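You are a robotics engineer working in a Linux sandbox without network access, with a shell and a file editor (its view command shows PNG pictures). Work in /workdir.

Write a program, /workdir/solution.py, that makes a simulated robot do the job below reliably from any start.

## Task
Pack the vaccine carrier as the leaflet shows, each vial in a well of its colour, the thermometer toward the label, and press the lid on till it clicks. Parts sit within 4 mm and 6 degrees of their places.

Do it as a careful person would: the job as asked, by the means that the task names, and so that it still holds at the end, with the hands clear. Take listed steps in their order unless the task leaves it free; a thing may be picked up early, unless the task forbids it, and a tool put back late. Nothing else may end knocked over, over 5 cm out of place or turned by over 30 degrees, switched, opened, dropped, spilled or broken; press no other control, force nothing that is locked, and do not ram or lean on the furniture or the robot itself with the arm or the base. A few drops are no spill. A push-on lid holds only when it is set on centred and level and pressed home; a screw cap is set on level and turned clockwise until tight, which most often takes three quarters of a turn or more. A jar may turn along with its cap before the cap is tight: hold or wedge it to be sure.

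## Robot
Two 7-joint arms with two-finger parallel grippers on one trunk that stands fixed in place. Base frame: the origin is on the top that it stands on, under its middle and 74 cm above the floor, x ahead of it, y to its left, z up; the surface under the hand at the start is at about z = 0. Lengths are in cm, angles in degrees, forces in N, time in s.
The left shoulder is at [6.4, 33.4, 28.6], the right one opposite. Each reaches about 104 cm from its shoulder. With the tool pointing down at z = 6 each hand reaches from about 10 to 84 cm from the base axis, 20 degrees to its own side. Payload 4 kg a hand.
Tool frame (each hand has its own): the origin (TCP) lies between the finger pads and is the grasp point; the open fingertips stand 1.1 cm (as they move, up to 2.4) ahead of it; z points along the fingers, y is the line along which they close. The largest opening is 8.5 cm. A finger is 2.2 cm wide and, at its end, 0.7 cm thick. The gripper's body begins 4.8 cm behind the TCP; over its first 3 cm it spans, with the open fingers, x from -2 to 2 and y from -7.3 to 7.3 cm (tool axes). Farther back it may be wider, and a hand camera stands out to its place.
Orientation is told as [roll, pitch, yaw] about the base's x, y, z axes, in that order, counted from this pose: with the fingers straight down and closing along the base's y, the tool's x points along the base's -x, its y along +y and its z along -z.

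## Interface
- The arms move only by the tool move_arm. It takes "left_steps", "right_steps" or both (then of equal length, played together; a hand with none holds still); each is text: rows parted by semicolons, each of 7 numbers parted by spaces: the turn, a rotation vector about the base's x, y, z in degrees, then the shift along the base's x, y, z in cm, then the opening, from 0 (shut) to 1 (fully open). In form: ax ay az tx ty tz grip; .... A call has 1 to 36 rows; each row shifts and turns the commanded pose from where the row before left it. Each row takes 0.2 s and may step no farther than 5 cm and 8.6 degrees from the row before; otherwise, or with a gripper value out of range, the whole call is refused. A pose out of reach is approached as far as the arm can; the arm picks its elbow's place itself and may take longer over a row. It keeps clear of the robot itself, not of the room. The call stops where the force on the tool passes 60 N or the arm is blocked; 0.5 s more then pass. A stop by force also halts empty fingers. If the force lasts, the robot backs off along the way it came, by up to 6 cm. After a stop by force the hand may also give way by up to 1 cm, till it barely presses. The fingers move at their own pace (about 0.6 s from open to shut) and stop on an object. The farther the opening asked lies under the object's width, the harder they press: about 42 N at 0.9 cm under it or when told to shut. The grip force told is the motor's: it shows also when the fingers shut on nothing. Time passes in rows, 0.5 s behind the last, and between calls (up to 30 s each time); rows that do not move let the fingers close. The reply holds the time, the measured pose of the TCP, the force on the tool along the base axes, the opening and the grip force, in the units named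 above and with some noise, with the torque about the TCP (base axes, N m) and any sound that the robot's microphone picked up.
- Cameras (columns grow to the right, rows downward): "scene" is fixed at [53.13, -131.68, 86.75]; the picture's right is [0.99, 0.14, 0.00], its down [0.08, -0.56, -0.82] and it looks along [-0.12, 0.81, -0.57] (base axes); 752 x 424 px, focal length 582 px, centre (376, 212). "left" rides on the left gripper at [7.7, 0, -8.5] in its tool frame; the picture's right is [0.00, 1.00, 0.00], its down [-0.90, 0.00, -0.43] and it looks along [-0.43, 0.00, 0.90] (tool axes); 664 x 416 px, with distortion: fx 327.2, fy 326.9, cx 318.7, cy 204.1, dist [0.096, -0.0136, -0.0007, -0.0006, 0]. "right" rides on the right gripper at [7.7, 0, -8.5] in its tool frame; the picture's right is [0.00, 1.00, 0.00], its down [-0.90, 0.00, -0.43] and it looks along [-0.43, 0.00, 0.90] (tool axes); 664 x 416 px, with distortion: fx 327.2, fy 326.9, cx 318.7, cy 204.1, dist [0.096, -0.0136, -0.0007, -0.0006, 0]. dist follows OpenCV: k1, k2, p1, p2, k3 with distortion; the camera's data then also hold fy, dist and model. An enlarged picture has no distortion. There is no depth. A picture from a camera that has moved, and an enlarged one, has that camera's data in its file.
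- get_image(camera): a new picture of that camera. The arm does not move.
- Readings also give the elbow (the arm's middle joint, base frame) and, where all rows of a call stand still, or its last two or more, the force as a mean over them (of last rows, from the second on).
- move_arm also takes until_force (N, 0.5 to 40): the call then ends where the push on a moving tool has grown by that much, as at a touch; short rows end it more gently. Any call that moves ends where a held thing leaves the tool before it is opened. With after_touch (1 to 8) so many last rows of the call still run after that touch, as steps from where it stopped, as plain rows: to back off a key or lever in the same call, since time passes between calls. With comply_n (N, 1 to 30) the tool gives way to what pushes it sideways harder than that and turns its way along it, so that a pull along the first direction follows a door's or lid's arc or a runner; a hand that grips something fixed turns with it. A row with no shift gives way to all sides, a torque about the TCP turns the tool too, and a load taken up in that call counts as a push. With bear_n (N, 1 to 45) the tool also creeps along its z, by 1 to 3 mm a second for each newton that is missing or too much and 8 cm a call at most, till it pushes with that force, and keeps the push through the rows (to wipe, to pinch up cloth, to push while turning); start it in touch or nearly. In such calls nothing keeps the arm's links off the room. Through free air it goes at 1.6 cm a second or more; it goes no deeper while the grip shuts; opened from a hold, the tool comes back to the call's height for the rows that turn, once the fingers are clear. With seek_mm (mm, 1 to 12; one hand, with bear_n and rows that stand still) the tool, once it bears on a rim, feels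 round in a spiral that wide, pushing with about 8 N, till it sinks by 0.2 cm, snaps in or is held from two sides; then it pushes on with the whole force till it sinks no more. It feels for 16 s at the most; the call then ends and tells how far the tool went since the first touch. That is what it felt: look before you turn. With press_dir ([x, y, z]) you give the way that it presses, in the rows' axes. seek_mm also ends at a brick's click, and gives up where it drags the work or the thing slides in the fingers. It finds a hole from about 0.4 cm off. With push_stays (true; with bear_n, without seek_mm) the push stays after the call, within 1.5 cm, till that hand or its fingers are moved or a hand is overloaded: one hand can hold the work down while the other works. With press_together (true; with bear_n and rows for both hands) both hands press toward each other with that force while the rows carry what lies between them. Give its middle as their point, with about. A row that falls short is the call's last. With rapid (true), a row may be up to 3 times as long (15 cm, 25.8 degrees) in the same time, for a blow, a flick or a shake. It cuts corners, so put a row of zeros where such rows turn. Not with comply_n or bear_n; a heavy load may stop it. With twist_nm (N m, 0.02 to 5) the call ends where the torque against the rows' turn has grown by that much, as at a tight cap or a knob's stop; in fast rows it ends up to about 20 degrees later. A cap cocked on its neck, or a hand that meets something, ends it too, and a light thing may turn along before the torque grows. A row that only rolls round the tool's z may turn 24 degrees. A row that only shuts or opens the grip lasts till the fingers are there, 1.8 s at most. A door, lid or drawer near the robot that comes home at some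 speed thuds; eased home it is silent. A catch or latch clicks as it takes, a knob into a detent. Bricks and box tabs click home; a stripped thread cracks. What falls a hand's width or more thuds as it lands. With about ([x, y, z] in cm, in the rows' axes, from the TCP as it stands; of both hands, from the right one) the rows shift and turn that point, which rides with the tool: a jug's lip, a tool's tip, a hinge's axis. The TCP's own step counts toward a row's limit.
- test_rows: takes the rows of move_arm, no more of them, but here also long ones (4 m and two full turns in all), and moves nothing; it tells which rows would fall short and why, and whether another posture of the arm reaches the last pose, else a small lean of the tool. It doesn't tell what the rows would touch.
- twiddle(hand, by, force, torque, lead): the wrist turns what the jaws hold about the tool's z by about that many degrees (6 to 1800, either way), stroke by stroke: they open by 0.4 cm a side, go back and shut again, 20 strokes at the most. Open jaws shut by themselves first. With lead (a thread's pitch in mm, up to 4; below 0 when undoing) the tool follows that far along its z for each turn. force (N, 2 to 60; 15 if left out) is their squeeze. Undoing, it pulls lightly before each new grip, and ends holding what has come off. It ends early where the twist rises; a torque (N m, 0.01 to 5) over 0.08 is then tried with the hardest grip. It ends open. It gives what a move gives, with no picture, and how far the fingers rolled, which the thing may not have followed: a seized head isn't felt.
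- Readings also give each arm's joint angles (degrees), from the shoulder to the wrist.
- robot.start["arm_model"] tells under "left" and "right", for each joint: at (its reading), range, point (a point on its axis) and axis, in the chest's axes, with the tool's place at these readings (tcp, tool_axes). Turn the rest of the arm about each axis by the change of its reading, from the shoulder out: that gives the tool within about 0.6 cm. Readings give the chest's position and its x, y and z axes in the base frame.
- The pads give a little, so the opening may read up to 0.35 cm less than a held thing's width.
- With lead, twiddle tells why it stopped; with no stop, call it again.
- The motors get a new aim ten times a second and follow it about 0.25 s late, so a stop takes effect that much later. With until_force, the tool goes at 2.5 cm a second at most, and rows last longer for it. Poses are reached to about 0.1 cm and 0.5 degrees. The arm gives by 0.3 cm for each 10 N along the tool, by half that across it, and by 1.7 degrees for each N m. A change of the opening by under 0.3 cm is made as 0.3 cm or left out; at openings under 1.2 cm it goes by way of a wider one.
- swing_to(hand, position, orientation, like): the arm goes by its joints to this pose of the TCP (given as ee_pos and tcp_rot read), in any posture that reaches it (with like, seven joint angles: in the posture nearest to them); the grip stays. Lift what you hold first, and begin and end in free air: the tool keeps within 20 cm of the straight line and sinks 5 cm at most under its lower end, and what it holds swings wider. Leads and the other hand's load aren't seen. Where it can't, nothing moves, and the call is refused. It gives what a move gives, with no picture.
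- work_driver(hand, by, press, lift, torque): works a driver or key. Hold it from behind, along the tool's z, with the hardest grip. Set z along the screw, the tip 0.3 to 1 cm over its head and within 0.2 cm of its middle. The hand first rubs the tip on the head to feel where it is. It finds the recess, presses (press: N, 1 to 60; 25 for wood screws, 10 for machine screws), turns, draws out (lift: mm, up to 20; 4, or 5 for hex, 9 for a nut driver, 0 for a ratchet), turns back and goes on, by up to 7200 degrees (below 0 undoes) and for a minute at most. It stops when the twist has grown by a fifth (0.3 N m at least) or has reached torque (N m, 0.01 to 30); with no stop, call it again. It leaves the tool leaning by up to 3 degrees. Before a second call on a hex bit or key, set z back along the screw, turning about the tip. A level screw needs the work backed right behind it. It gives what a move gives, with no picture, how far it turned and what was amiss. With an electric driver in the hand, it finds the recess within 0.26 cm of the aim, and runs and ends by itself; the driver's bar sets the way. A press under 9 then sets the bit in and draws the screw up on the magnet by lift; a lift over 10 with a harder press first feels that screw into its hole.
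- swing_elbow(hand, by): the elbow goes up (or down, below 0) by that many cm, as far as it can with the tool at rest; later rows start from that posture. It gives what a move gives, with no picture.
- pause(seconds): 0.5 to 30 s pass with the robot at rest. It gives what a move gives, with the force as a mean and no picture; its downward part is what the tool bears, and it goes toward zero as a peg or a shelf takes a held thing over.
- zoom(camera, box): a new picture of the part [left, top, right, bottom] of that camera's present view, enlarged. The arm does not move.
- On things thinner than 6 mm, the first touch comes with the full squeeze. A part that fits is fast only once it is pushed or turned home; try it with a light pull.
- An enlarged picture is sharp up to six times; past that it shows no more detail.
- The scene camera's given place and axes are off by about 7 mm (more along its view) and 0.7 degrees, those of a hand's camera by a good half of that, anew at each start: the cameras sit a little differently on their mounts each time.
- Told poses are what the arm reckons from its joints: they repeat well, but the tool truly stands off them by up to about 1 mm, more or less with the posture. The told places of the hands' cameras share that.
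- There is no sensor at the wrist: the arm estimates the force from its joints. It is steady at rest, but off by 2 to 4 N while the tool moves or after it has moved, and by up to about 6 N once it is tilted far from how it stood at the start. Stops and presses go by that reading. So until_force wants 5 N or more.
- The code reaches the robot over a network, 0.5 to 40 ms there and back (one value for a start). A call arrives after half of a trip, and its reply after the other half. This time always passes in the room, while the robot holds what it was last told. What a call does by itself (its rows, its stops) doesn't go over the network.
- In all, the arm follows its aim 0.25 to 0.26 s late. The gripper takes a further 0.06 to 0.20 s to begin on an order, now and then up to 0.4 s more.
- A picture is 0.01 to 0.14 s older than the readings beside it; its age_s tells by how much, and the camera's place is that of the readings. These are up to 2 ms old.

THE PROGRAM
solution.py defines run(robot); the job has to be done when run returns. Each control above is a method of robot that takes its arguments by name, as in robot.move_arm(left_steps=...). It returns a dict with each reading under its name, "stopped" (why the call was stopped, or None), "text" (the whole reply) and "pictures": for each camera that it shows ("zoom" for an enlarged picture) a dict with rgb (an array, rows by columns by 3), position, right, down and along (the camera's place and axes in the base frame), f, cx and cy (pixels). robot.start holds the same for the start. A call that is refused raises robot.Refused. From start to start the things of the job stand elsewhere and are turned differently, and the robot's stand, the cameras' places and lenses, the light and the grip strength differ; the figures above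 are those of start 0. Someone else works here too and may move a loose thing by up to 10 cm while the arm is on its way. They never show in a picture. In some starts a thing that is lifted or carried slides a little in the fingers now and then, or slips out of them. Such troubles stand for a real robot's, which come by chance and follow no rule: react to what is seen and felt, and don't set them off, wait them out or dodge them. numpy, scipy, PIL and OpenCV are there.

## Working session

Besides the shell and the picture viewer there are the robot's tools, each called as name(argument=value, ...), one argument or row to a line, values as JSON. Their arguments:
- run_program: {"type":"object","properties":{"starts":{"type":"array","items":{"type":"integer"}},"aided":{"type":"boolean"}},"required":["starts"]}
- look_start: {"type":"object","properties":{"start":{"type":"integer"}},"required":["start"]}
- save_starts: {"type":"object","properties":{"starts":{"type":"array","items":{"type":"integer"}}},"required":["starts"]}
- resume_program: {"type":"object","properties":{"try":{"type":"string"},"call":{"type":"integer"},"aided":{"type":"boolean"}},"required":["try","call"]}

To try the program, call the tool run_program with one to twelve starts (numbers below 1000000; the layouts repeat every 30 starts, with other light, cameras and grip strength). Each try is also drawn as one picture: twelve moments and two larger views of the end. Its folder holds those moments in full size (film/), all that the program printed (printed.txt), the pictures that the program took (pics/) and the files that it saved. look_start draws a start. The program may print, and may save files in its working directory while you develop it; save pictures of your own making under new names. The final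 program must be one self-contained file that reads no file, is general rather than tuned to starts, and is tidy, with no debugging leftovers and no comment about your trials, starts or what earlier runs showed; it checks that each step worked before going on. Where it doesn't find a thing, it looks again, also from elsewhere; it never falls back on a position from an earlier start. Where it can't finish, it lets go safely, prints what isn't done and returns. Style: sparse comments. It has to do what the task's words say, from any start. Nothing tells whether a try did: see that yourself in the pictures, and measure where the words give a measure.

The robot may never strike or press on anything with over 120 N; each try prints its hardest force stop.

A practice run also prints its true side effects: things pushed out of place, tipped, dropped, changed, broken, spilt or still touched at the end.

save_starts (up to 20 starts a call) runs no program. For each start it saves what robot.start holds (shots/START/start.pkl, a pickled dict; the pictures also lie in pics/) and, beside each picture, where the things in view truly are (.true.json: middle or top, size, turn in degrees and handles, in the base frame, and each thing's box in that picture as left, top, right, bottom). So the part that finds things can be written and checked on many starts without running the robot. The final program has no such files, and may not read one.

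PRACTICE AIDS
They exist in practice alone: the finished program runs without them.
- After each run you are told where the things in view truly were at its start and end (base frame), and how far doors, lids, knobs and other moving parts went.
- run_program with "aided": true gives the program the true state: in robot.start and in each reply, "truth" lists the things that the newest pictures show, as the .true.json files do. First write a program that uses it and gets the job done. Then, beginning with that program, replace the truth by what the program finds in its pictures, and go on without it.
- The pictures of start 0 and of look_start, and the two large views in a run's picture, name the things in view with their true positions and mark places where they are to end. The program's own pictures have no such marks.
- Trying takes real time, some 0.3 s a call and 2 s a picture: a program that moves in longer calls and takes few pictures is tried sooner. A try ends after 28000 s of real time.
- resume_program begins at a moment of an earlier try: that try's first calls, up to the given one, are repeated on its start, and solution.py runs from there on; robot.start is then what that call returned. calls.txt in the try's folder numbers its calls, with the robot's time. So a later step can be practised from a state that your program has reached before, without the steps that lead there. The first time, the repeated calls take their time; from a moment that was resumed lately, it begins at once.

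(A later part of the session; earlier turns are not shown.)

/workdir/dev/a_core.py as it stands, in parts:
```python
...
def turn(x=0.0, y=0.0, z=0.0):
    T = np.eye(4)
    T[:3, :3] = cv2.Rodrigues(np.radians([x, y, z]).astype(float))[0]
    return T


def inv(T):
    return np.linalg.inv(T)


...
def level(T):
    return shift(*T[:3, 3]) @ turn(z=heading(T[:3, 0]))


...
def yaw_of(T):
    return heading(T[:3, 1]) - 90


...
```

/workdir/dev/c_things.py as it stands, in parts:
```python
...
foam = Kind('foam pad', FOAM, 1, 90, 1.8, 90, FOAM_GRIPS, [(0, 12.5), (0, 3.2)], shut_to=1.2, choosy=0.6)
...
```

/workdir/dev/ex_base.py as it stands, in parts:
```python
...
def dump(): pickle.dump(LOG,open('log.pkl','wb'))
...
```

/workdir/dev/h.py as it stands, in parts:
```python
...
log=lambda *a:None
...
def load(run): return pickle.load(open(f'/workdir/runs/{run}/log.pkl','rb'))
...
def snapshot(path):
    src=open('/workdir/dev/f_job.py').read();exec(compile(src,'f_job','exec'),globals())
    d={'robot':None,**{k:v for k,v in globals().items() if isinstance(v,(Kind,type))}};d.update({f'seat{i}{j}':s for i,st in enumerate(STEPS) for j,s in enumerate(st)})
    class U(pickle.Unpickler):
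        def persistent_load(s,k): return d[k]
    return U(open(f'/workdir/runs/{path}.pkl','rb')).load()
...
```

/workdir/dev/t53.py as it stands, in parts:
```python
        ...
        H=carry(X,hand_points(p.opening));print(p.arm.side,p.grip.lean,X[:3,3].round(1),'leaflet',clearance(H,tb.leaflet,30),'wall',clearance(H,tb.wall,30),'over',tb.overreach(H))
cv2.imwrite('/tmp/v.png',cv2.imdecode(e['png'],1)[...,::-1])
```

```bash
cd /workdir/runs/054_start112; n=$(grep -n "SETBACK no foam" log.txt | head -1 | cut -d: -f1); tail -n +$((n-3)) log.txt | grep -v -E '^\s+#.*views_from|found (lid)' | cut -c1-190 | head -100; grep -n foam log.txt | head -8 | cut -c1-150
```

```text
   carrier [0.04, -0.1] -0.03 0.81 [540.0]
   audit thermometer [1.0] TRUE 
-- snapshot 361
SETBACK no foam pad is to be seen 
  #79 work cpu 137.97 call 362 [-77.0, 20.0, -128.0]
   way 1 1.46 [1.5]
   way 1 1.84 [1.8]
   carrier [-0.05, 0.06] 0.03 0.74 [374.0, 122.0, 0.0, 6.0, 278.0, 217.0, 348.0]
   carrier [0.02, -0.03] -0.03 0.74 [547.0, 343.0, 339.0, 282.0, 279.0]
   found foam pad [40.97, -29.05, 1.82] 0.0 0.83 11
stock [('lid', 37.3, 17.8, 4.7, 0), ('foam', 41.0, -29.1, 1.8, 0)] 1 1
-- snapshot 388
== plan foam pad [40.97, -29.05, 0.17] right 6.35 0 lean 15 0.0 tilt 0.0 
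  #92 sight cpu 151.69 call 393 [22.0, 15.0, 5.0]
   sight 0.03 0.24 0.72 [176.0] 
  #93 sight cpu 151.82 call 395 [23.0, 31.0, 7.0]
   sight 0.06 0.06 0.86 [245.0] 
   grip 1.48 10.5
  #94 gripped_pose cpu 152.0 call 404 [24.0, 36.0, 8.0]
   gripped [-0.03, -0.06, -0.01] 0.59 [220.0] 
  #95 align cpu 152.2 call 411 [46.0, 16.0, -12.0]
   in hand [0.08, 0.32, 0.54] [0.23, 4.73, 0.0] 0.67 [177.0] w 1.36 
   carrier [-0.05, 0.05] 0.01 0.71 [254.0]
   lower 6 0.32 [-0.02, 0.01] [-2.6, -0.2, 2.0] w 1.36
   carrier [0.03, -0.02] 0.09 0.73 [357.0, 261.0, 219.0, 156.0, 203.0]
   audit foam pad [-0.61, 0.07, 0.41] [-0.0, -0.0, 0.0] 0.48 [10.0, 7.0, 11.0, 9.0, 8.0] TRUE 
SETBACK the foam pad does not sit in its place 
  #101 work cpu 154.33 call 429 [27.0, -7.0, -30.0]
   carrier [-0.02, 0.02] -0.06 0.53 [345.0, 208.0, 17.0, 81.0, 275.0, 143.0, 151.0]
   carrier [0.05, -0.06] -0.03 0.48 [339.0, 261.0, 223.0, 175.0, 167.0]
   audit foam pad [-0.55, 0.03, 0.27] [-0.0, -0.0, 0.0] 0.42 [14.0, 3.0, 9.0, 7.0, 6.0] TRUE 
   found foam pad [31.06, -11.19, 12.28] 35.83 0.68 8
   found foam pad [31.06, -11.19, 12.27] 35.77 0.66 9
stock [('lid', 37.3, 17.8, 4.7, 0), ('foam', 31.1, -11.2, 12.3, 35)] 1 1
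-- snapshot 464
== plan foam pad [30.95, -12.15, 10.93] right 6.35 0 lean 15 0.0 tilt 35.77 
  #118 sight cpu 194.35 call 469 [37.0, 23.0, -28.0]
   sight 0.11 0.36 0.63 [315.0] 
  #119 sight cpu 194.52 call 471 [40.0, 26.0, -27.0]
   sight 0.07 0.05 0.72 [269.0] 
   grip 1.4 6.7
  #120 align cpu 194.73 call 481 [48.0, 16.0, -9.0]
   in hand [-0.15, 0.21, 0.57] [0.02, 3.59, -0.16] 0.57 [222.0] w 1.36 
   carrier [-0.08, 0.03] 0.11 0.7 [256.0]
   lower 6 0.28 [-0.03, -0.01] [-0.9, -0.8, 1.1] w 1.36
   carrier [0.03, 0.01] -0.03 0.69 [289.0, 238.0, 223.0, 164.0, 219.0]
   audit foam pad [-0.36, -0.03, 0.07] [-0.0, -0.0, -0.0] 0.68 [18.0, 13.0, 16.0, 7.0, 9.0] TRUE 
SETBACK the foam pad does not sit in its place 
  #126 work cpu 196.66 call 499 [28.0, -7.0, -29.0]
   way 1 2.95 [2.9]
   way 1 3.84 [3.8]
   way 1 3.86 [3.0]
   carrier [0.01, 0.0] -0.01 0.49 [258.0, 112.0, 0.0, 0.0, 132.0, 213.0, 221.0]
   carrier [0.03, -0.01] -0.04 0.47 [320.0, 229.0, 197.0, 184.0, 201.0]
   audit foam pad [-0.4, -0.01, 0.08] [0.0, 0.0, 0.0] 0.7 [14.0, 14.0, 16.0, 11.0, 9.0] TRUE 
stock [('foam', 31.2, -10.7, 11.4, 0), ('lid', 37.3, 17.8, 4.7, 0)] 1 1
-- snapshot 525
== plan foam pad [31.16, -10.71, 9.78] right 6.35 0 lean 15 0.0 tilt 0.0 
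  #139 sight cpu 206.61 call 530 [86.0, 10.0, 36.0]
   sight 0.09 0.81 0.69 [26.0] 
  #140 sight cpu 206.67 call 532 [82.0, 17.0, 34.0]
   sight 0.06 0.06 0.69 [36.0] 
SETBACK the right arm was stopped: stopped in row 7 (right hand): the force on the tool changed by as much as was asked; the commanded pose now lies on the row's line, as far along as the to
  #141 work cpu 206.74 call 537 [82.0, 21.0, 33.0]
   way 1 1.46 [1.5]
   way 1 1.84 [1.8]
   carrier [-0.02, 0.01] 0.06 0.7 [265.0, 90.0, 0.0, 8.0, 152.0, 123.0, 179.0]
   carrier [0.04, -0.02] -0.03 0.72 [332.0, 240.0, 219.0, 184.0, 222.0]
   audit foam pad [-0.3, 0.04, 0.31] [-0.0, 0.0, -0.0] 0.55 [12.0, 12.0, 12.0, 8.0, 7.0] TRUE 
stock [('foam', 31.3, -10.8, 11.7, 0), ('lid', 37.3, 17.8, 4.7, 0)] 1 1
-- snapshot 564
== plan foam pad [31.26, -10.77, 10.01] right 6.35 0 lean 15 0.0 tilt 0.0 
  #154 sight cpu 216.28 call 569 [0.0, 14.0, -34.0]
   sight 0.08 1.96 0.46 [26.0] 
  #155 sight cpu 216.34 call 571 [2.0, 20.0, -32.0]
   sight 0.36 0.57 0.36 [36.0] 
SETBACK the foam pad is not where it was 
  #156 work cpu 216.4 call 572 [2.0, 20.0, -32.0]
   way 1 1.46 [1.5]
   way 1 1.84 [1.8]
   carrier [-0.04, 0.04] 0.06 0.76 [272.0, 99.0, 0.0, 14.0, 149.0, 135.0, 216.0]
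   carrier [0.03, -0.04] -0.08 0.71 [328.0, 253.0, 207.0, 172.0, 211.0]
   audit foam pad [-0.3, 0.07, 0.31] [-0.0, 0.0, -0.0] 0.6 [12.0, 11.0, 13.0, 10.0, 10.0] TRUE 
stock [('foam', 31.3, -10.7, 11.7, 0), ('lid', 37.3, 17.8, 4.7, 0)] 1 1
-- snapshot 599
== plan foam pad [31.27, -10.74, 10.01] right 5.64 0 lean 15 0.0 tilt 0.0 
  #169 sight cpu 225.97 call 604 [13.0, -1.0, -26.0]
   sight 0.06 2.95 0.58 [26.0] 
  #170 sight cpu 226.03 call 606 [17.0, 6.0, -26.0]
   sight 1.31 3.02 0.0 [35.0] 
SETBACK the foam pad is not where it was 
  #171 work cpu 226.09 call 607 [17.0, 6.0, -26.0]
   carrier [-0.02, 0.03] 0.04 0.68 [324.0, 175.0, 17.0, 84.0, 214.0, 134.0, 145.0]
   carrier [0.05, -0.03] -0.04 0.73 [333.0, 243.0, 233.0, 181.0, 211.0]
   audit foam pad [-0.31, 0.07, 0.32] [-0.0, 0.0, -0.0] 0.59 [12.0, 12.0, 13.0, 10.0, 8.0] TRUE 
stock [('foam', 31.3, -10.7, 11.7, 0), ('lid', 37.3, 17.8, 4.7, 0)] 1 1
-- snapshot 634
== plan foam pad [31.29, -10.75, 10.02] right 3.95 0 lean -12 0.0 tilt 0.0 
  #184 sight cpu 238.08 call 639 [22.0, 12.0, -36.0]
   sight 0.11 2.35 0.44 [27.0] 
22:   passed over foam pad [-20.32, -29.46, 13.69] 2.91 0.47 1
237:SETBACK no foam pad is to be seen 
256:   found foam pad [40.97, -29.05, 1.82] 0.0 0.83 11
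257:stock [('lid', 37.3, 17.8, 4.7, 0), ('foam', 41.0, -29.1, 1.8, 0)] 1 1
259:== plan foam pad [40.97, -29.05, 0.17] right 6.35 0 lean 15 0.0 tilt 0.0 
277:   audit foam pad [-0.61, 0.07, 0.41] [-0.0, -0.0, 0.0] 0.48 [10.0, 7.0, 11.0, 9.0, 8.0] TRUE 
278:SETBACK the foam pad does not sit in its place 
294:   audit foam pad [-0.55, 0.03, 0.27] [-0.0, -0.0, 0.0] 0.42 [14.0, 3.0, 9.0, 7.0, 6.0] TRUE 
```

```bash
cd /workdir/dev; cat t48.py; cat > t56.py <<'E'
from h import *
import sys
L=load(sys.argv[1]);ims=[]
for i in map(int,sys.argv[2:]):
    im=cv2.imdecode(L[i]['png'],1)[...,::-1].copy();im=(255*(im/255.)**.6).astype(np.uint8);cv2.putText(im,f"{i} {L[i]['tag']}",(5,20),0,.7,(0,0,255),2);ims.append(im)
while len(ims)%2: ims.append(ims[0]*0)
cv2.imwrite('/tmp/v.png',np.vstack([np.hstack(ims[k:k+2]) for k in range(0,len(ims),2)]))
E
python3 t56.py 054_start111 87 88 90 107 125 126
```

```text
from h import *
import glob,sys
# support of the true foam on the table: in the first survey, and in single later views
for d in sorted(glob.glob('/workdir/runs/050_*')+glob.glob('/workdir/runs/046_*'))[int(sys.argv[1])::2]:
    run=d.split('/')[-1];L=load(run);fs=sorted(glob.glob(d+'/job*.pkl'),key=lambda f:int(f.split('job')[-1][:-4]))
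    js=[snapshot(f[14:-4]) for f in fs];th=[t for j in js for t in j.table.loose if t.kind is foam and t.on_table]
    if not th: continue
    tb=js[0].table;P=th[0].pose;mount=js[0].right.mount
    sol=tb.solids(*[t for t in tb.loose if t.kind is foam]);n=next(i for i,e in enumerate(L) if e['tag']=='sight')
    V=[vw({**e,'mount':mount}) for e in L[:n]];S=[vw(e) for e in L[n:60] if e['tag']=='sight' and e['cam']=='right'];out=[]
    for shapes in (FOAM,FOAM[:3]):
        b=Thing(foam,P,shapes).fit(V,sol,(3,3,.4,0,0,20));w=((b.agreed>=8)&(b.agreed>=b.seen/2)).sum()
        ones=[Thing(foam,P,shapes).fit([v],sol,reaches=REACHES[1:]) for v in S if v.shows(P[None,:3,3])[0] or 1]
        ones=sorted(round(o.support,1) for o in ones if o.seen[0]>20)
        out.append(f'{b.support:.2f} w{w} z{b.pose[2,3]:.2f} {[float(x) for x in ones[:3]]}')
    print(run[-7:],' | '.join(out),flush=True)
```

View /tmp/v.png

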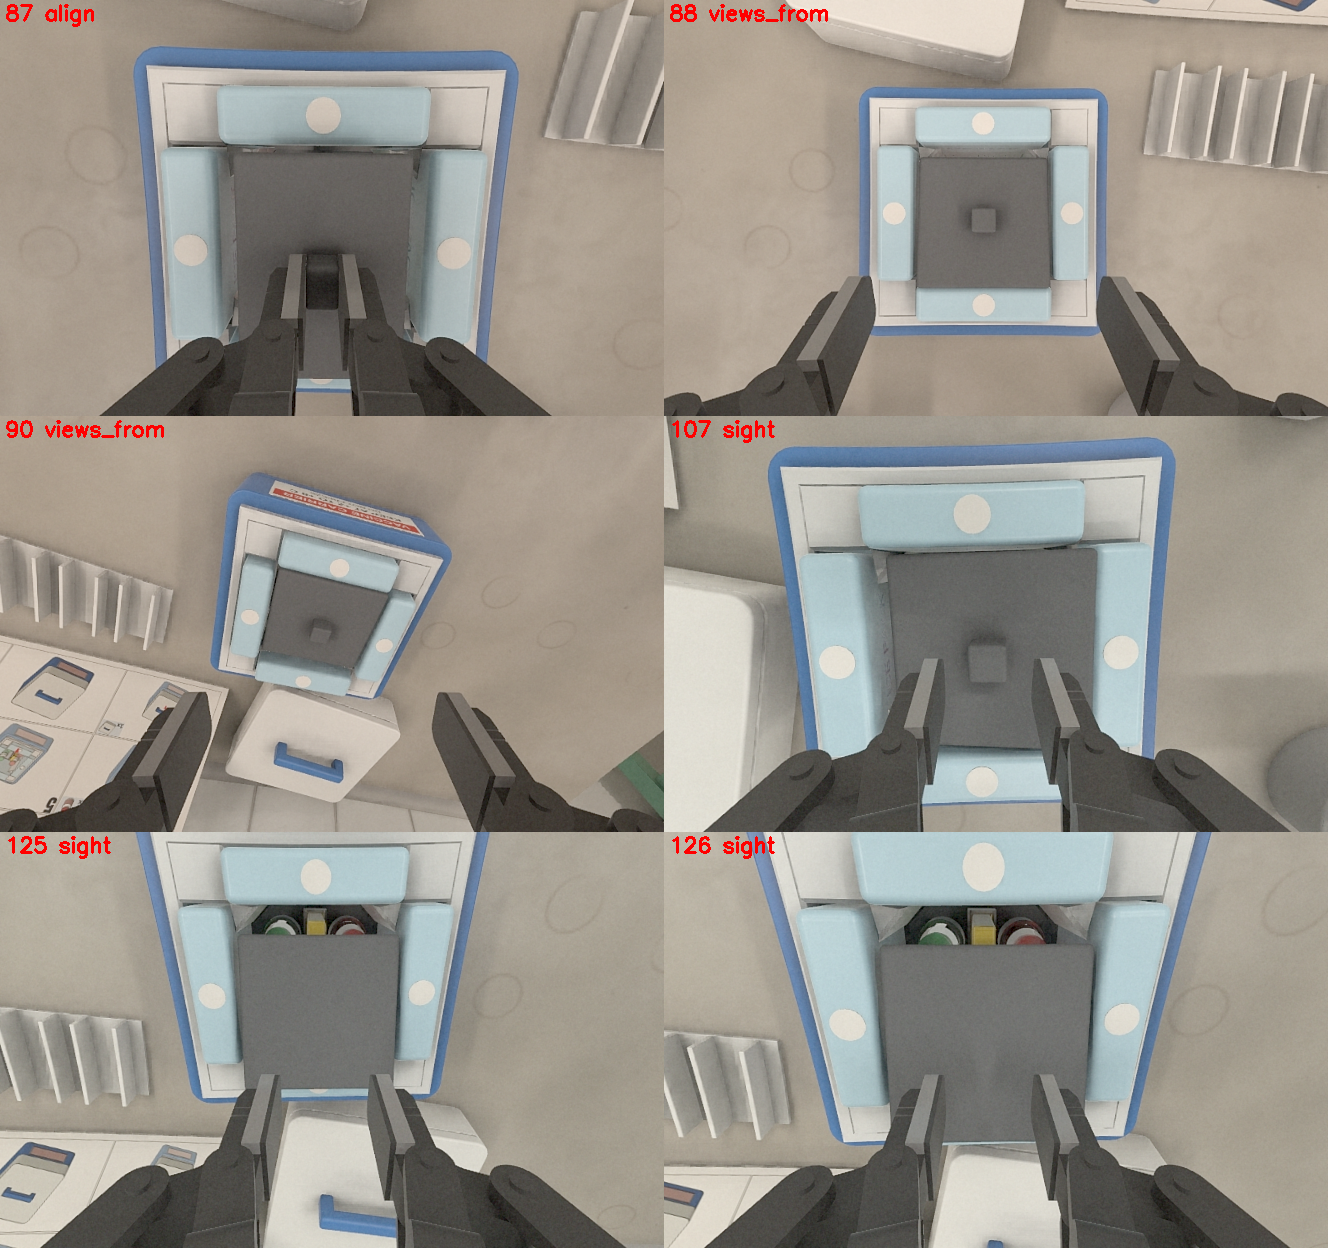

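```bash
cd /workdir/dev; python3 t56.py 054_start111 108 109; cp /tmp/v.png /tmp/v1.png; python3 t56.py 054_start112 95 96 140 141; python3 -c "
import cv2,numpy as np
cv2.imwrite('/tmp/v.png',np.vstack([cv2.imread('/tmp/v1.png'),cv2.imread('/tmp/v.png')]))"; sed -n '463,474p' ../runs/054_start111/calls.txt; python3 - <<'E'
from h import *
L=load('054_start111')
for i in(106,107,108): print(L[i]['pose'][:3,3].round(2),L[i]['width'],yaw_of(L[i]['pose']))
L=load('054_start112')
for i in(139,140,141): print(L[i]['pose'][:3,3].round(2),L[i]['width'],yaw_of(L[i]['pose']))
E
```

```text
463 820.2 s get_image
464 823.4 s move_arm
465 823.4 s get_image
466 824.2 s move_arm
467 824.9 s move_arm
468 825.6 s move_arm
469 827.9 s move_arm
470 827.9 s get_image
471 829.6 s move_arm
472 832.6 s move_arm
473 833.6 s swing_to
474 835.2 s move_arm
[ 28.95 -14.67  24.  ] 3.4 89.77815201832061
[ 29.06 -14.63  17.44] 3.4 88.32638732992442
[ 29.15 -14.52  14.31] 3.45 87.02285950371191
[ 30.86 -10.36  23.96] 3.45 -224.84722519058334
[ 30.9  -10.43  17.58] 3.45 -224.27663438200867
[ 30.82 -10.38  14.5 ] 3.45 -223.77378105734357
```

View /tmp/v.png

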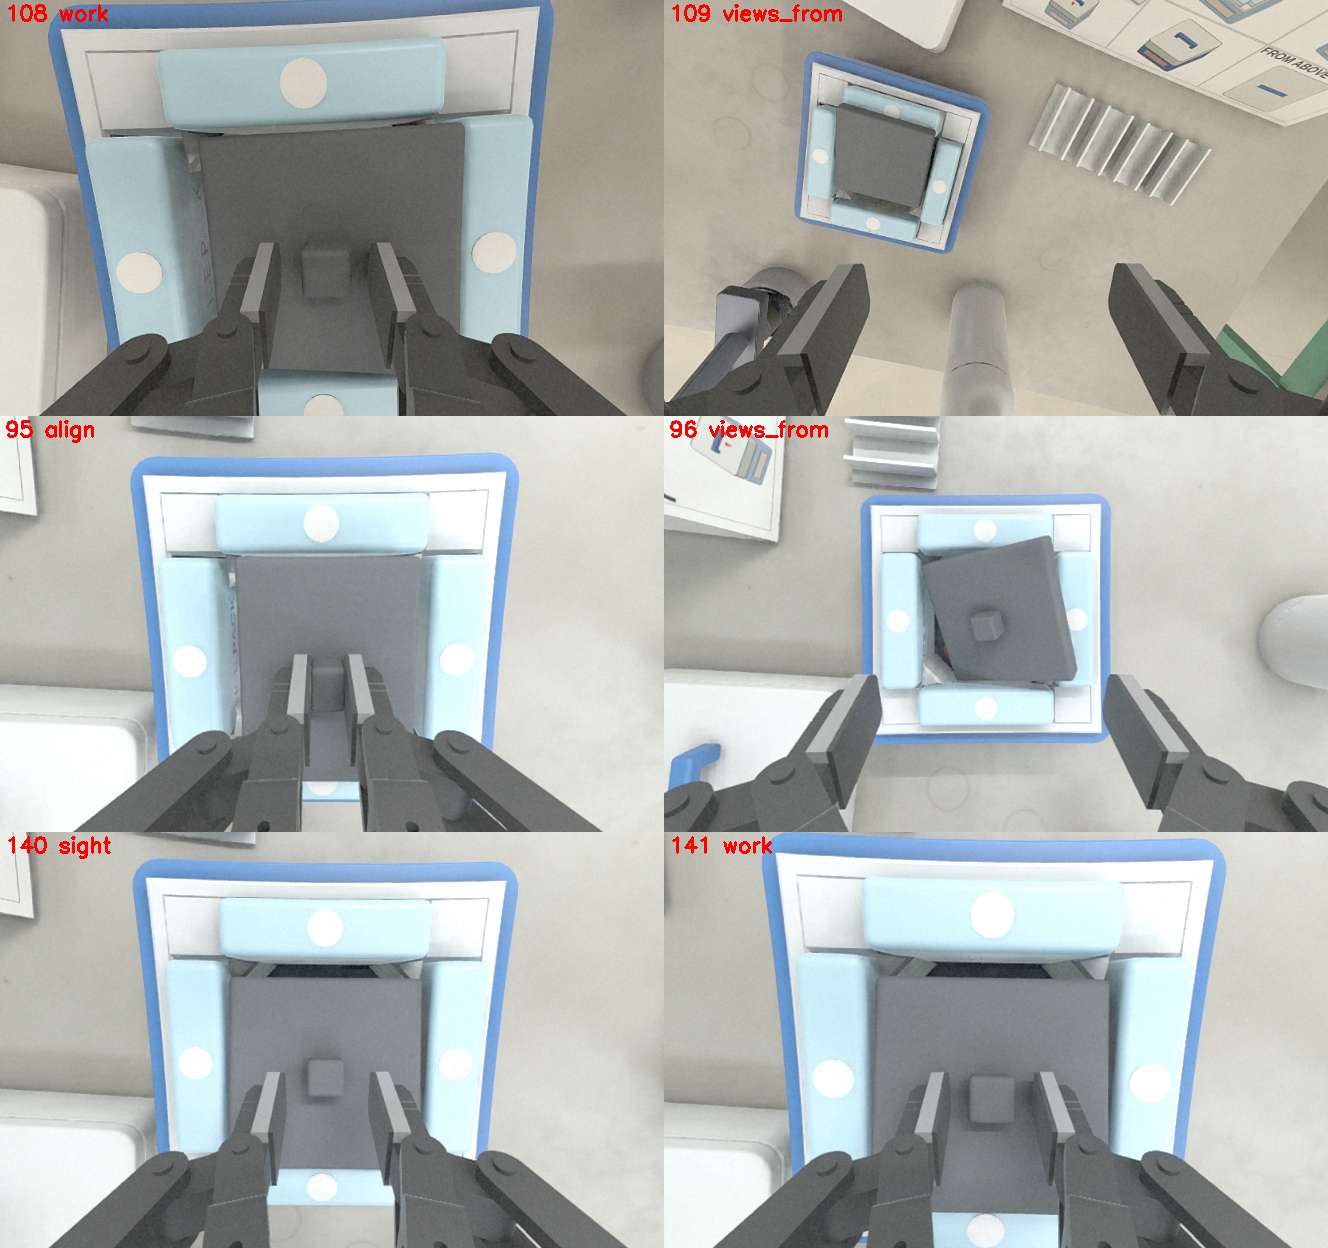

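```bash
cd /workdir/dev; cat > t57.py <<'E'
from h import *
import glob,re
rows=[]
for d in sorted(glob.glob('/workdir/runs/05[014]_*')+glob.glob('/workdir/runs/046_*')):
    T=open(d+'/log.txt').read().split('== plan ')
    for seg in [t for t in T if t.startswith('foam')]:
        g=lambda p:(re.findall(p,seg) or [''])
        if not re.search('in hand',seg): continue
        print(d.split('start')[-1],g(r'(right|left) \S+ \d+ lean (\S+)')[0],'w',g(r'grip (\S+)')[0],'G',g(r'gripped (\[.*?\] \S+)')[0],'H',g(r'in hand (\[.*?\] \[.*?\] \S+)')[-1],'L',g(r'lower \d (\S+)')[-1],'A',g(r'audit foam pad (\[.*?\])')[0],'#',g(r'#(\d+) align')[-1])
E
python3 t57.py | tr -d "'," | sed 's/-0\.0 /0 /g; s/0\.0 /0 /g'; python3 - <<'E'
from h import *
L=load('054_start112');i=[k for k,e in enumerate(L) if e['tag']=='views_from'][0]
im=cv2.imdecode(L[78]['png'],1)[...,::-1];a=cv2.resize(im[90:320,200:440],None,fx=3,fy=3,interpolation=cv2.INTER_CUBIC)
L=load('054_start114');k=[k for k,e in enumerate(L) if e['tag']=='align'][0]
im=cv2.imdecode(L[k+1]['png'],1)[...,::-1];b=cv2.resize(im[90:320,200:440],None,fx=3,fy=3,interpolation=cv2.INTER_CUBIC)
cv2.imwrite('/tmp/v.png',np.hstack([a,b]))
E
```

```text
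30 (right -33) w 1.55 G [-0.01 0.03 0.01] 0.42 H [0 0.01 -0.04] [0 0.45 0.62] 0.62 L 0.19 A [0 -0.19 -0.04] # 92
32 (right 12) w 1.48 G [-0.05 0.04 -0.01] 0.64 H [0.01 -0.05 -0.1] [-0.01 0.03 0.23] 0.81 L 0.19 A [0.15 0.26 0.63] # 77
32 (right 12) w 1.48 G [0.01 0.09 0.0] 0.42 H [-0.09 -0.08 -0.58] [-0.01 0.11 0.59] 0.7 L 0.22 A [0.21 0.07 0.3] # 99
32 (right 12) w 1.4 G  H [0.06 -0.21 -0.86] [-0.03 -6.82 0.26] 0.66 L 0.28 A [-0.15 0.28 0.3] # 142
34 (right 12) w 1.48 G [0.01 -0.01 0.0] 0.76 H [0.07 0.04 -0.17] [0.01 -0.51 -0.22] 0.83 L 0.25 A [-0.93 0.01 -0.04] # 78
36 (left 12) w 1.4 G [0 0.09 0.0] 0.72 H [0.08 0.05 -0.1] [0.01 -0.26 -0.0] 0.9 L 0.15 A [0.44 0.31 0.36] # 71
36 (right 12) w 1.45 G [-0.02 -0.01 -0.0] 0.51 H [-0.03 -0.01 0.06] [0 0.04 0.03] 0.65 L 0.17 A [-0.11 0.02 0.39] # 93
39 (right 12) w 1.44 G [0.02 0.1 0.01] 0.69 H [0.01 -0.05 -0.77] [-0.01 0 0.21] 0.62 L 0.2 A [-0.04 0.01 0.23] # 71
39 (right 12) w 1.51 G  H [-0.15 -0.14 -0.31] [-0.02 -5.1 0.36] 0.79 L 0.2 A [-0.19 0 0.02] # 96
41 (right 12) w 1.44 G [-0.05 -0.05 -0.01] 0.61 H [0.04 -0.04 -0.1] [0 -0.3 0.1] 0.64 L 0.26 A [-0.45 0.11 0.44] # 66
41 (right 12) w 1.44 G  H [0.14 -0.49 -0.13] [-0.44 -0.48 0.36] 0.74 L 0.29 A [0.23 0.27 0.14] # 91
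42 (right 12) w 1.53 G [0.1 -0.09 0.02] 0.56 H [0 0.09 -0.27] [0.01 -0.05 -0.33] 0.74 L 0.17 A [0.09 0.1 0.63] # 66
42 (right 12) w 1.56 G  H [0.04 -0.29 -1.6] [-0.04 -1.3 0.85] 0.59 L 0.23 A [0.05 0.18 -0.08] # 91
48 (right -22) w 1.44 G [0.01 -0.04 -0.0] 0.65 H [0.01 -0.01 0.25] [0 0.12 -0.38] 0.69 L 0.27 A [0.02 0.04 -0.04] # 66
50 (right 12) w 1.45 G [-0.04 0.04 -0.01] 0.36 H [0.06 -0.05 -0.12] [-0.01 -0.48 0.24] 0.7 L 0.26 A [-0.14 0.03 0.3] # 86
50 (right 12) w 1.45 G [-0.01 0.01 -0.0] 0.3 H [0 -0.06 -0.84] [-0.01 -0.02 0.2] 0.55 L 0.25 A [0.52 0.08 0.25] # 108
50 (right 12) w 1.45 G [-0.15 0.01 -0.03] 0.39 H [-0.02 -0.03 0.07] [0 0.13 0.27] 0.7 L 0.23 A [0.06 0.13 -0.09] # 130
52 (right 12) w 1.36 G [-0.05 0 -0.01] 0.88 H [0.01 -0.01 -0.04] [0 -0.01 0.01] 0.84 L 0.18 A [-0.03 -0.07 -0.05] # 82
53 (right 12) w 1.44 G [-0.01 0.04 -0.0] 0.9 H [-0.02 -0.02 -0.18] [0 -0.52 0.13] 0.77 L 0.23 A [0.02 0.12 0.04] # 66
61 (right 15) w 1.47 G [-0.03 -0.05 -0.01] 0.73 H [0.01 0.01 0.12] [0 0.64 0.33] 0.65 L 0.18 A [0.07 -0.03 -0.0] # 89
63 (left 15) w 1.32 G [0.08 -0.05 0.02] 0.64 H [0.01 0.06 0.16] [0.01 -0.21 -0.06] 0.87 L 0.17 A [0.15 0.06 -0.24] # 71
66 (left 15) w 1.36 G [0.07 -0.07 0.02] 0.91 H [0 -0.01 -0.16] [0 -0.06 0.01] 0.89 L 0.2 A [0.26 -0.04 -0.06] # 71
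68 (right 15) w 1.48 G [0.03 0 0.01] 0.64 H [0.02 -0.05 -0.16] [-0.01 -0.25 -0.05] 0.72 L 0.26 A [-0.11 -0.03 -0.03] # 66
70 (right 15) w 1.48 G [-0.03 0.09 -0.01] 0.67 H [-0.01 -0.13 -0.28] [-0.02 -0.44 0.28] 0.8 L 0.25 A [0.04 0.02 -0.03] # 69
73 (right 15) w 1.41 G [-0.02 0.08 -0.01] 0.66 H [-0.01 -0.06 -0.2] [-0.01 -0.05 -0.0] 0.79 L 0.25 A [0.16 -0.06 0.02] # 95
75 (right 15) w 1.36 G [0.01 0.03 0.0] 0.67 H [0.03 0.14 0.76] [0.02 0.08 -0.13] 0.76 L 0.48 A [-0.23 0.18 -0.0] # 111
77 (left 15) w 1.52 G [-0.03 -0.09 -0.01] 0.71 H [-0.16 0.09 -0.1] [0.01 0.07 -0.18] 0.67 L 0.25 A [-0.05 -0.26 -0.14] # 71
79 (right 15) w 1.41 G [-0.05 0 -0.01] 0.65 H [0.03 0.02 -0.16] [0 -0.19 -0.05] 0.83 L 0.22 A [-0.1 -0.34 -0.0] # 87
79 (right 15) w 1.44 G [-0.04 -0.08 -0.01] 0.61 H [0 -0.03 -0.06] [0 -0.54 -0.46] 0.65 L 0.23 A [-0.14 -0.02 -0.01] # 109
83 (right 15) w 1.37 G [0.04 0.1 0.01] 0.67 H [-0.02 -0.08 0.0] [-0.01 -0.8 -0.11] 0.82 L 0.29 A [-0.1 0.02 -0.03] # 66
85 (right 15) w 1.44 G [0.01 0 0.0] 0.91 H [0.01 -0.02 -0.28] [0 0.08 0.04] 0.78 L 0.2 A [0.02 -0.16 0.04] # 66
88 (right 15) w 1.36 G [0.02 -0.05 0.01] 0.71 H [-0.01 0.07 -0.36] [0.01 0.01 -0.08] 0.81 L 0.18 A [0.06 -0.21 -0.07] # 107
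101 (right -12) w 1.36 G [-0.01 0 0.0] 0.79 H [-0.12 0.13 0.29] [0.01 0.21 -0.33] 0.78 L 0.23 A [-0.41 0.38 -0.07] # 66
101 (right 15) w 1.4 G [-0.09 -0.09 -0.02] 0.53 H [-0.1 0.03 0.33] [0 -0.2 -0.12] 0.63 L 0.25 A [0.01 0.23 -0.07] # 88
102 (right 15) w 1.44 G [-0.02 0 -0.01] 0.69 H [-0.02 -0.09 -0.09] [-0.01 -0.79 0.17] 0.74 L 0.26 A [-0.03 0.1 0.05] # 77
104 (right 15) w 1.4 G [0 0.08 0.0] 0.52 H [-0.07 -0.11 -0.03] [-0.01 -0.85 0.32] 0.73 L 0.19 A [0.08 -0.03 -0.11] # 66
106 (right 15) w 1.44 G [0.01 0.02 0.0] 0.71 H [-0.03 -0.09 -0.32] [-0.01 -0.13 0.01] 0.71 L 0.17 A [0.2 -0.06 -0.05] # 66
108 (right -22) w 1.44 G [-0.08 0.04 0.03] 0.97 H [0.1 0.01 -0.16] [0.01 -0.08 0.01] 0.85 L 0.14 A [0 0.35 -0.04] # 66
108 (right 15) w 1.44 G [0.03 0.07 0.01] 0.64 H [0 -0.11 0.03] [-0.01 -0.61 0.13] 0.89 L 0.3 A [-0.07 0.19 -0.04] # 88
110 (right 15) w 1.41 G [0.01 0.01 0.0] 0.68 H [-0.04 -0.06 -0.05] [-0.01 -0.52 -0.0] 0.81 L 0.21 A [0 -0.01 -0.02] # 71
90 (right -33) w 1.48 G [0.02 -0.01 -0.02] 0.72 H [0.07 0 0.06] [0 0.15 -0.09] 0.79 L 0.2 A [0.14 -0.06 -0.04] # 69
92 (right 15) w 1.44 G [0 -0.01 -0.0] 0.68 H [0 -0.05 -0.25] [-0.01 0.03 0.05] 0.81 L 0.23 A [-0.05 0.09 -0.0] # 66
94 (right 15) w 1.32 G [0.03 -0.02 0.01] 0.62 H [-0.01 -0.06 -0.01] [-0.01 -0.83 -0.06] 0.81 L 0.21 A [0.04 -0.15 -0.03] # 66
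95 (right 15) w 1.36 G [0.02 0.01 0.0] 0.51 H [-0.08 -0.01 -0.04] [0 -0.56 0.48] 0.78 L 0.32 A [-0.16 -0.03 -0.01] # 98
97 (right 15) w 1.56 G [-0.04 -0.07 -0.01] 0.73 H [0.01 0.08 -0.01] [0.01 -0.13 -0.09] 0.88 L 0.26 A [-0.01 -0.04 -0.08] # 109
99 (right 15) w 1.5 G [0 0.15 -0.0] 0.65 H [0.02 -0.16 0.14] [-0.02 -0.17 0.12] 0.75 L 0.16 A [0.03 0.25 -0.03] # 71
111 (left 15) w 1.31 G [0.03 -0.04 0.01] 0.85 H [-0.29 0 -0.12] [0 0.49 -0.0] 0.72 L 0.24 A [0.01 -0.52 -0.28] # 87
112 (right 15) w 1.48 G [-0.03 -0.06 -0.01] 0.59 H [0.08 0.32 0.54] [0.23 4.73 0.0] 0.67 L 0.32 A [-0.61 0.07 0.41] # 95
112 (right 15) w 1.4 G  H [-0.15 0.21 0.57] [0.02 3.59 -0.16] 0.57 L 0.28 A [-0.36 -0.03 0.07] # 120
112 (right -12) w 1.52 G [-0.04 -0.02 0.01] 0.14 H [-1.15 -0.02 0.15] [0.02 18.43 0.0] 0.63 L 0.32 A [0.05 0.2 0.04] # 188
113 (right 15) w 1.44 G [-0.01 -0.02 -0.0] 0.7 H [0 -0.07 -0.75] [-0.01 -0.51 -0.02] 0.59 L 0.28 A [-0.07 0.02 -0.02] # 78
114 (right 15) w 1.52 G [-0.05 -0.08 -0.01] 0.68 H [0.04 -0.06 0.23] [-0.01 0.12 -0.09] 0.85 L 0.28 A [0.02 0.3 -0.02] # 140
115 (right 15) w 1.35 G [0.03 0.05 0.01] 0.97 H [-0.01 0 -0.02] [0 -0.59 -0.2] 0.88 L 0.19 A [0.02 -0.15 -0.05] # 66
116 (right 15) w 1.43 G [-0.02 0.06 -0.01] 0.65 H [0.01 0.21 0.95] [0.03 -0.17 -0.32] 0.78 L 0.64 A [0.27 0.12 0.01] # 66
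117 (right 15) w 1.4 G [0 0 -0.0] 0.9 H [-0.01 -0.02 -0.06] [0 -0.63 0.01] 0.89 L 0.2 A [0.06 -0.07 -0.01] # 66
118 (right 15) w 1.44 G [0 0.09 0.0] 0.79 H [0 -0.14 -0.34] [-0.02 -0.1 0.14] 0.75 L 0.12 A [-0.26 -0.02 0.1] # 77
119 (right 15) w 1.37 G [-0.01 -0.01 -0.0] 0.7 H [-0.01 0.03 -0.28] [0 -0.12 -0.02] 0.75 L 0.17 A [0.06 -0.08 0.05] # 69
120 (right -33) w 1.44 G [-0.1 0.03 0.06] 0.57 H [-0.1 -0.04 0.01] [0 0.57 -1.01] 0.78 L 0.23 A [-0.14 -0.19 -0.03] # 70
121 (right 15) w 1.48 G [-0.02 -0.11 -0.01] 0.77 H [0.28 -0.21 0.15] [-0.09 6.17 0.82] 0.69 L 0.32 A [-0.08 0.14 -0.03] # 66
122 (right 15) w 1.44 G [-0.03 0.03 -0.01] 0.71 H [0.02 -0.02 0.15] [0 -0.52 0.11] 0.94 L 0.42 A [0.02 -0.19 0.05] # 66
```

View /tmp/v.png

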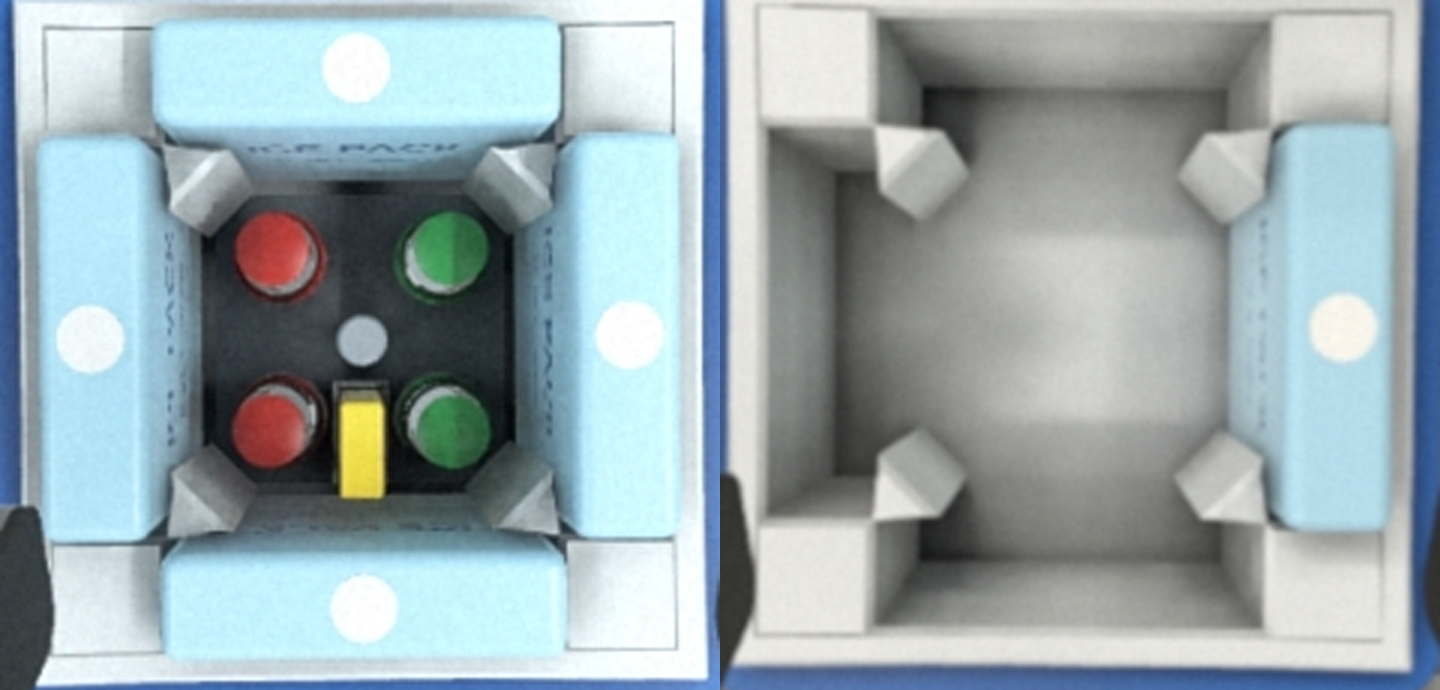

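```bash
cd /workdir/dev; cat > t58.py <<'E'
from h import *
import glob,re
R=[]
for d in sorted(glob.glob('/workdir/runs/05[014]_*')):
    run=d.split('/')[-1];txt=open(d+'/log.txt').read();L=None
    for m in re.finditer(r'-- snapshot (\d+)\n(?:(?!-- snapshot).*\n)*?== plan foam(?:(?!-- snapshot).*\n)*',txt):
        seg=m[0];g=lambda p:re.findall(p,seg)
        if not g('in hand') or not g('audit foam'): continue
        L=L or load(run);job=snapshot(f'{run}/job{m[1]}');C=job.table.packed[0].pose
        i=int(g(r'#(\d+) align')[-1]);F=inv(turn(z=yaw_of(L[i]['pose'])))@level(C)
        A=F[:3,:3]@eval(g(r'audit foam pad (\[.*?\])')[0]);H=eval(g(r'in hand (\[.*?\])')[-1]);G=eval((g(r'gripped (\[.*?\])') or ['[0,0,0]'])[0]);rot=eval(g(r'in hand \[.*?\] (\[.*?\])')[-1])
        R.append(dict(run=run,snap=int(m[1]),i=i,A=A,H=np.array(H),G=np.array(G),rot=rot,lean=float(g(r'lean (\S+)')[0]),w=L[i]['width']))
        print(run[9:].rjust(4),i,'A',A.round(2),'H',H,'G',G,rot[1])
pickle.dump(R,open('foam_rows.pkl','wb'))
A,H,G=(np.array([r[k] for r in R]) for k in 'AHG')
for a in (0,1):
    X=np.c_[H,G[:,:2],np.ones(len(R))];c=np.linalg.lstsq(X,A[:,a],rcond=None)[0];print('xy'[a],'sd',A[:,a].std().round(3),'mean',A[:,a].mean().round(3),c.round(2),(A[:,a]-X@c).std().round(3))
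E
python3 t58.py | sed 's/  */ /g'
```

```text
 61 89 A [ 0.07 -0.03 0. ] H [0.01, 0.01, 0.12] G [-0.03, -0.05, -0.01] 0.64
 63 71 A [ 0.06 -0.15 -0.24] H [0.01, 0.06, 0.16] G [0.08, -0.05, 0.02] -0.21
 66 71 A [-0.04 -0.26 -0.06] H [-0.0, -0.01, -0.16] G [0.07, -0.07, 0.02] -0.06
 68 66 A [-0.11 -0.03 -0.03] H [0.02, -0.05, -0.16] G [0.03, -0.0, 0.01] -0.25
 70 69 A [ 0.04 0.02 -0.03] H [-0.01, -0.13, -0.28] G [-0.03, 0.09, -0.01] -0.44
 73 95 A [ 0.16 -0.06 0.02] H [-0.01, -0.06, -0.2] G [-0.02, 0.08, -0.01] -0.05
 75 111 A [ 0.23 -0.18 0. ] H [0.03, 0.14, 0.76] G [0.01, 0.03, 0.0] 0.08
 77 71 A [ 0.26 -0.05 -0.14] H [-0.16, 0.09, -0.1] G [-0.03, -0.09, -0.01] 0.07
 79 87 A [-0.1 -0.34 0. ] H [0.03, 0.02, -0.16] G [-0.05, -0.0, -0.01] -0.19
 79 109 A [-0.14 -0.02 -0.01] H [-0.0, -0.03, -0.06] G [-0.04, -0.08, -0.01] -0.54
 83 66 A [-0.1 0.02 -0.03] H [-0.02, -0.08, 0.0] G [0.04, 0.1, 0.01] -0.8
 85 66 A [ 0.02 -0.16 0.04] H [0.01, -0.02, -0.28] G [0.01, 0.0, 0.0] 0.08
 88 107 A [ 0.06 -0.21 -0.07] H [-0.01, 0.07, -0.36] G [0.02, -0.05, 0.01] 0.01
 101 66 A [ 0.41 -0.38 -0.07] H [-0.12, 0.13, 0.29] G [-0.01, 0.0, 0.0] 0.21
 101 88 A [ 0.01 0.23 -0.07] H [-0.1, 0.03, 0.33] G [-0.09, -0.09, -0.02] -0.2
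 102 77 A [-0.03 0.1 0.05] H [-0.02, -0.09, -0.09] G [-0.02, -0.0, -0.01] -0.79
 104 66 A [ 0.08 -0.03 -0.11] H [-0.07, -0.11, -0.03] G [0.0, 0.08, 0.0] -0.85
 106 66 A [ 0.2 -0.06 -0.05] H [-0.03, -0.09, -0.32] G [0.01, 0.02, 0.0] -0.13
 108 66 A [-0.35 0. -0.04] H [0.1, 0.01, -0.16] G [-0.08, 0.04, 0.03] -0.08
 108 88 A [ 0.07 -0.19 -0.04] H [-0.0, -0.11, 0.03] G [0.03, 0.07, 0.01] -0.61
 110 71 A [-0. -0.01 -0.02] H [-0.04, -0.06, -0.05] G [0.01, 0.01, 0.0] -0.52
 90 69 A [-0.14 0.06 -0.04] H [0.07, 0.0, 0.06] G [0.02, -0.01, -0.02] 0.15
 92 66 A [-0.05 0.09 0. ] H [0.0, -0.05, -0.25] G [-0.0, -0.01, -0.0] 0.03
 94 66 A [ 0.04 -0.15 -0.03] H [-0.01, -0.06, -0.01] G [0.03, -0.02, 0.01] -0.83
 95 98 A [-0.16 -0.03 -0.01] H [-0.08, -0.01, -0.04] G [0.02, 0.01, 0.0] -0.56
 97 109 A [-0.01 -0.04 -0.08] H [0.01, 0.08, -0.01] G [-0.04, -0.07, -0.01] -0.13
 99 71 A [ 0.03 0.25 -0.03] H [0.02, -0.16, 0.14] G [-0.0, 0.15, -0.0] -0.17Traceback (most recent call last):
  File "/workdir/dev/t58.py", line 9, in <module>
    L=L or load(run);job=snapshot(f'{run}/job{m[1]}');C=job.table.packed[0].pose
                         ~~~~~~~~^^^^^^^^^^^^^^^^^^^^
  File "/workdir/dev/h.py", line 35, in snapshot
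    return U(open(f'/workdir/runs/{path}.pkl','rb')).load()
           ~~~~~~~~~~~~~~~~~~~~~~~~~~~~~~~~~~~~~~~~~~~~~~^^
AttributeError: Can't get attribute 'Refused' on <module '__main__' from '/workdir/dev/t58.py'>
```

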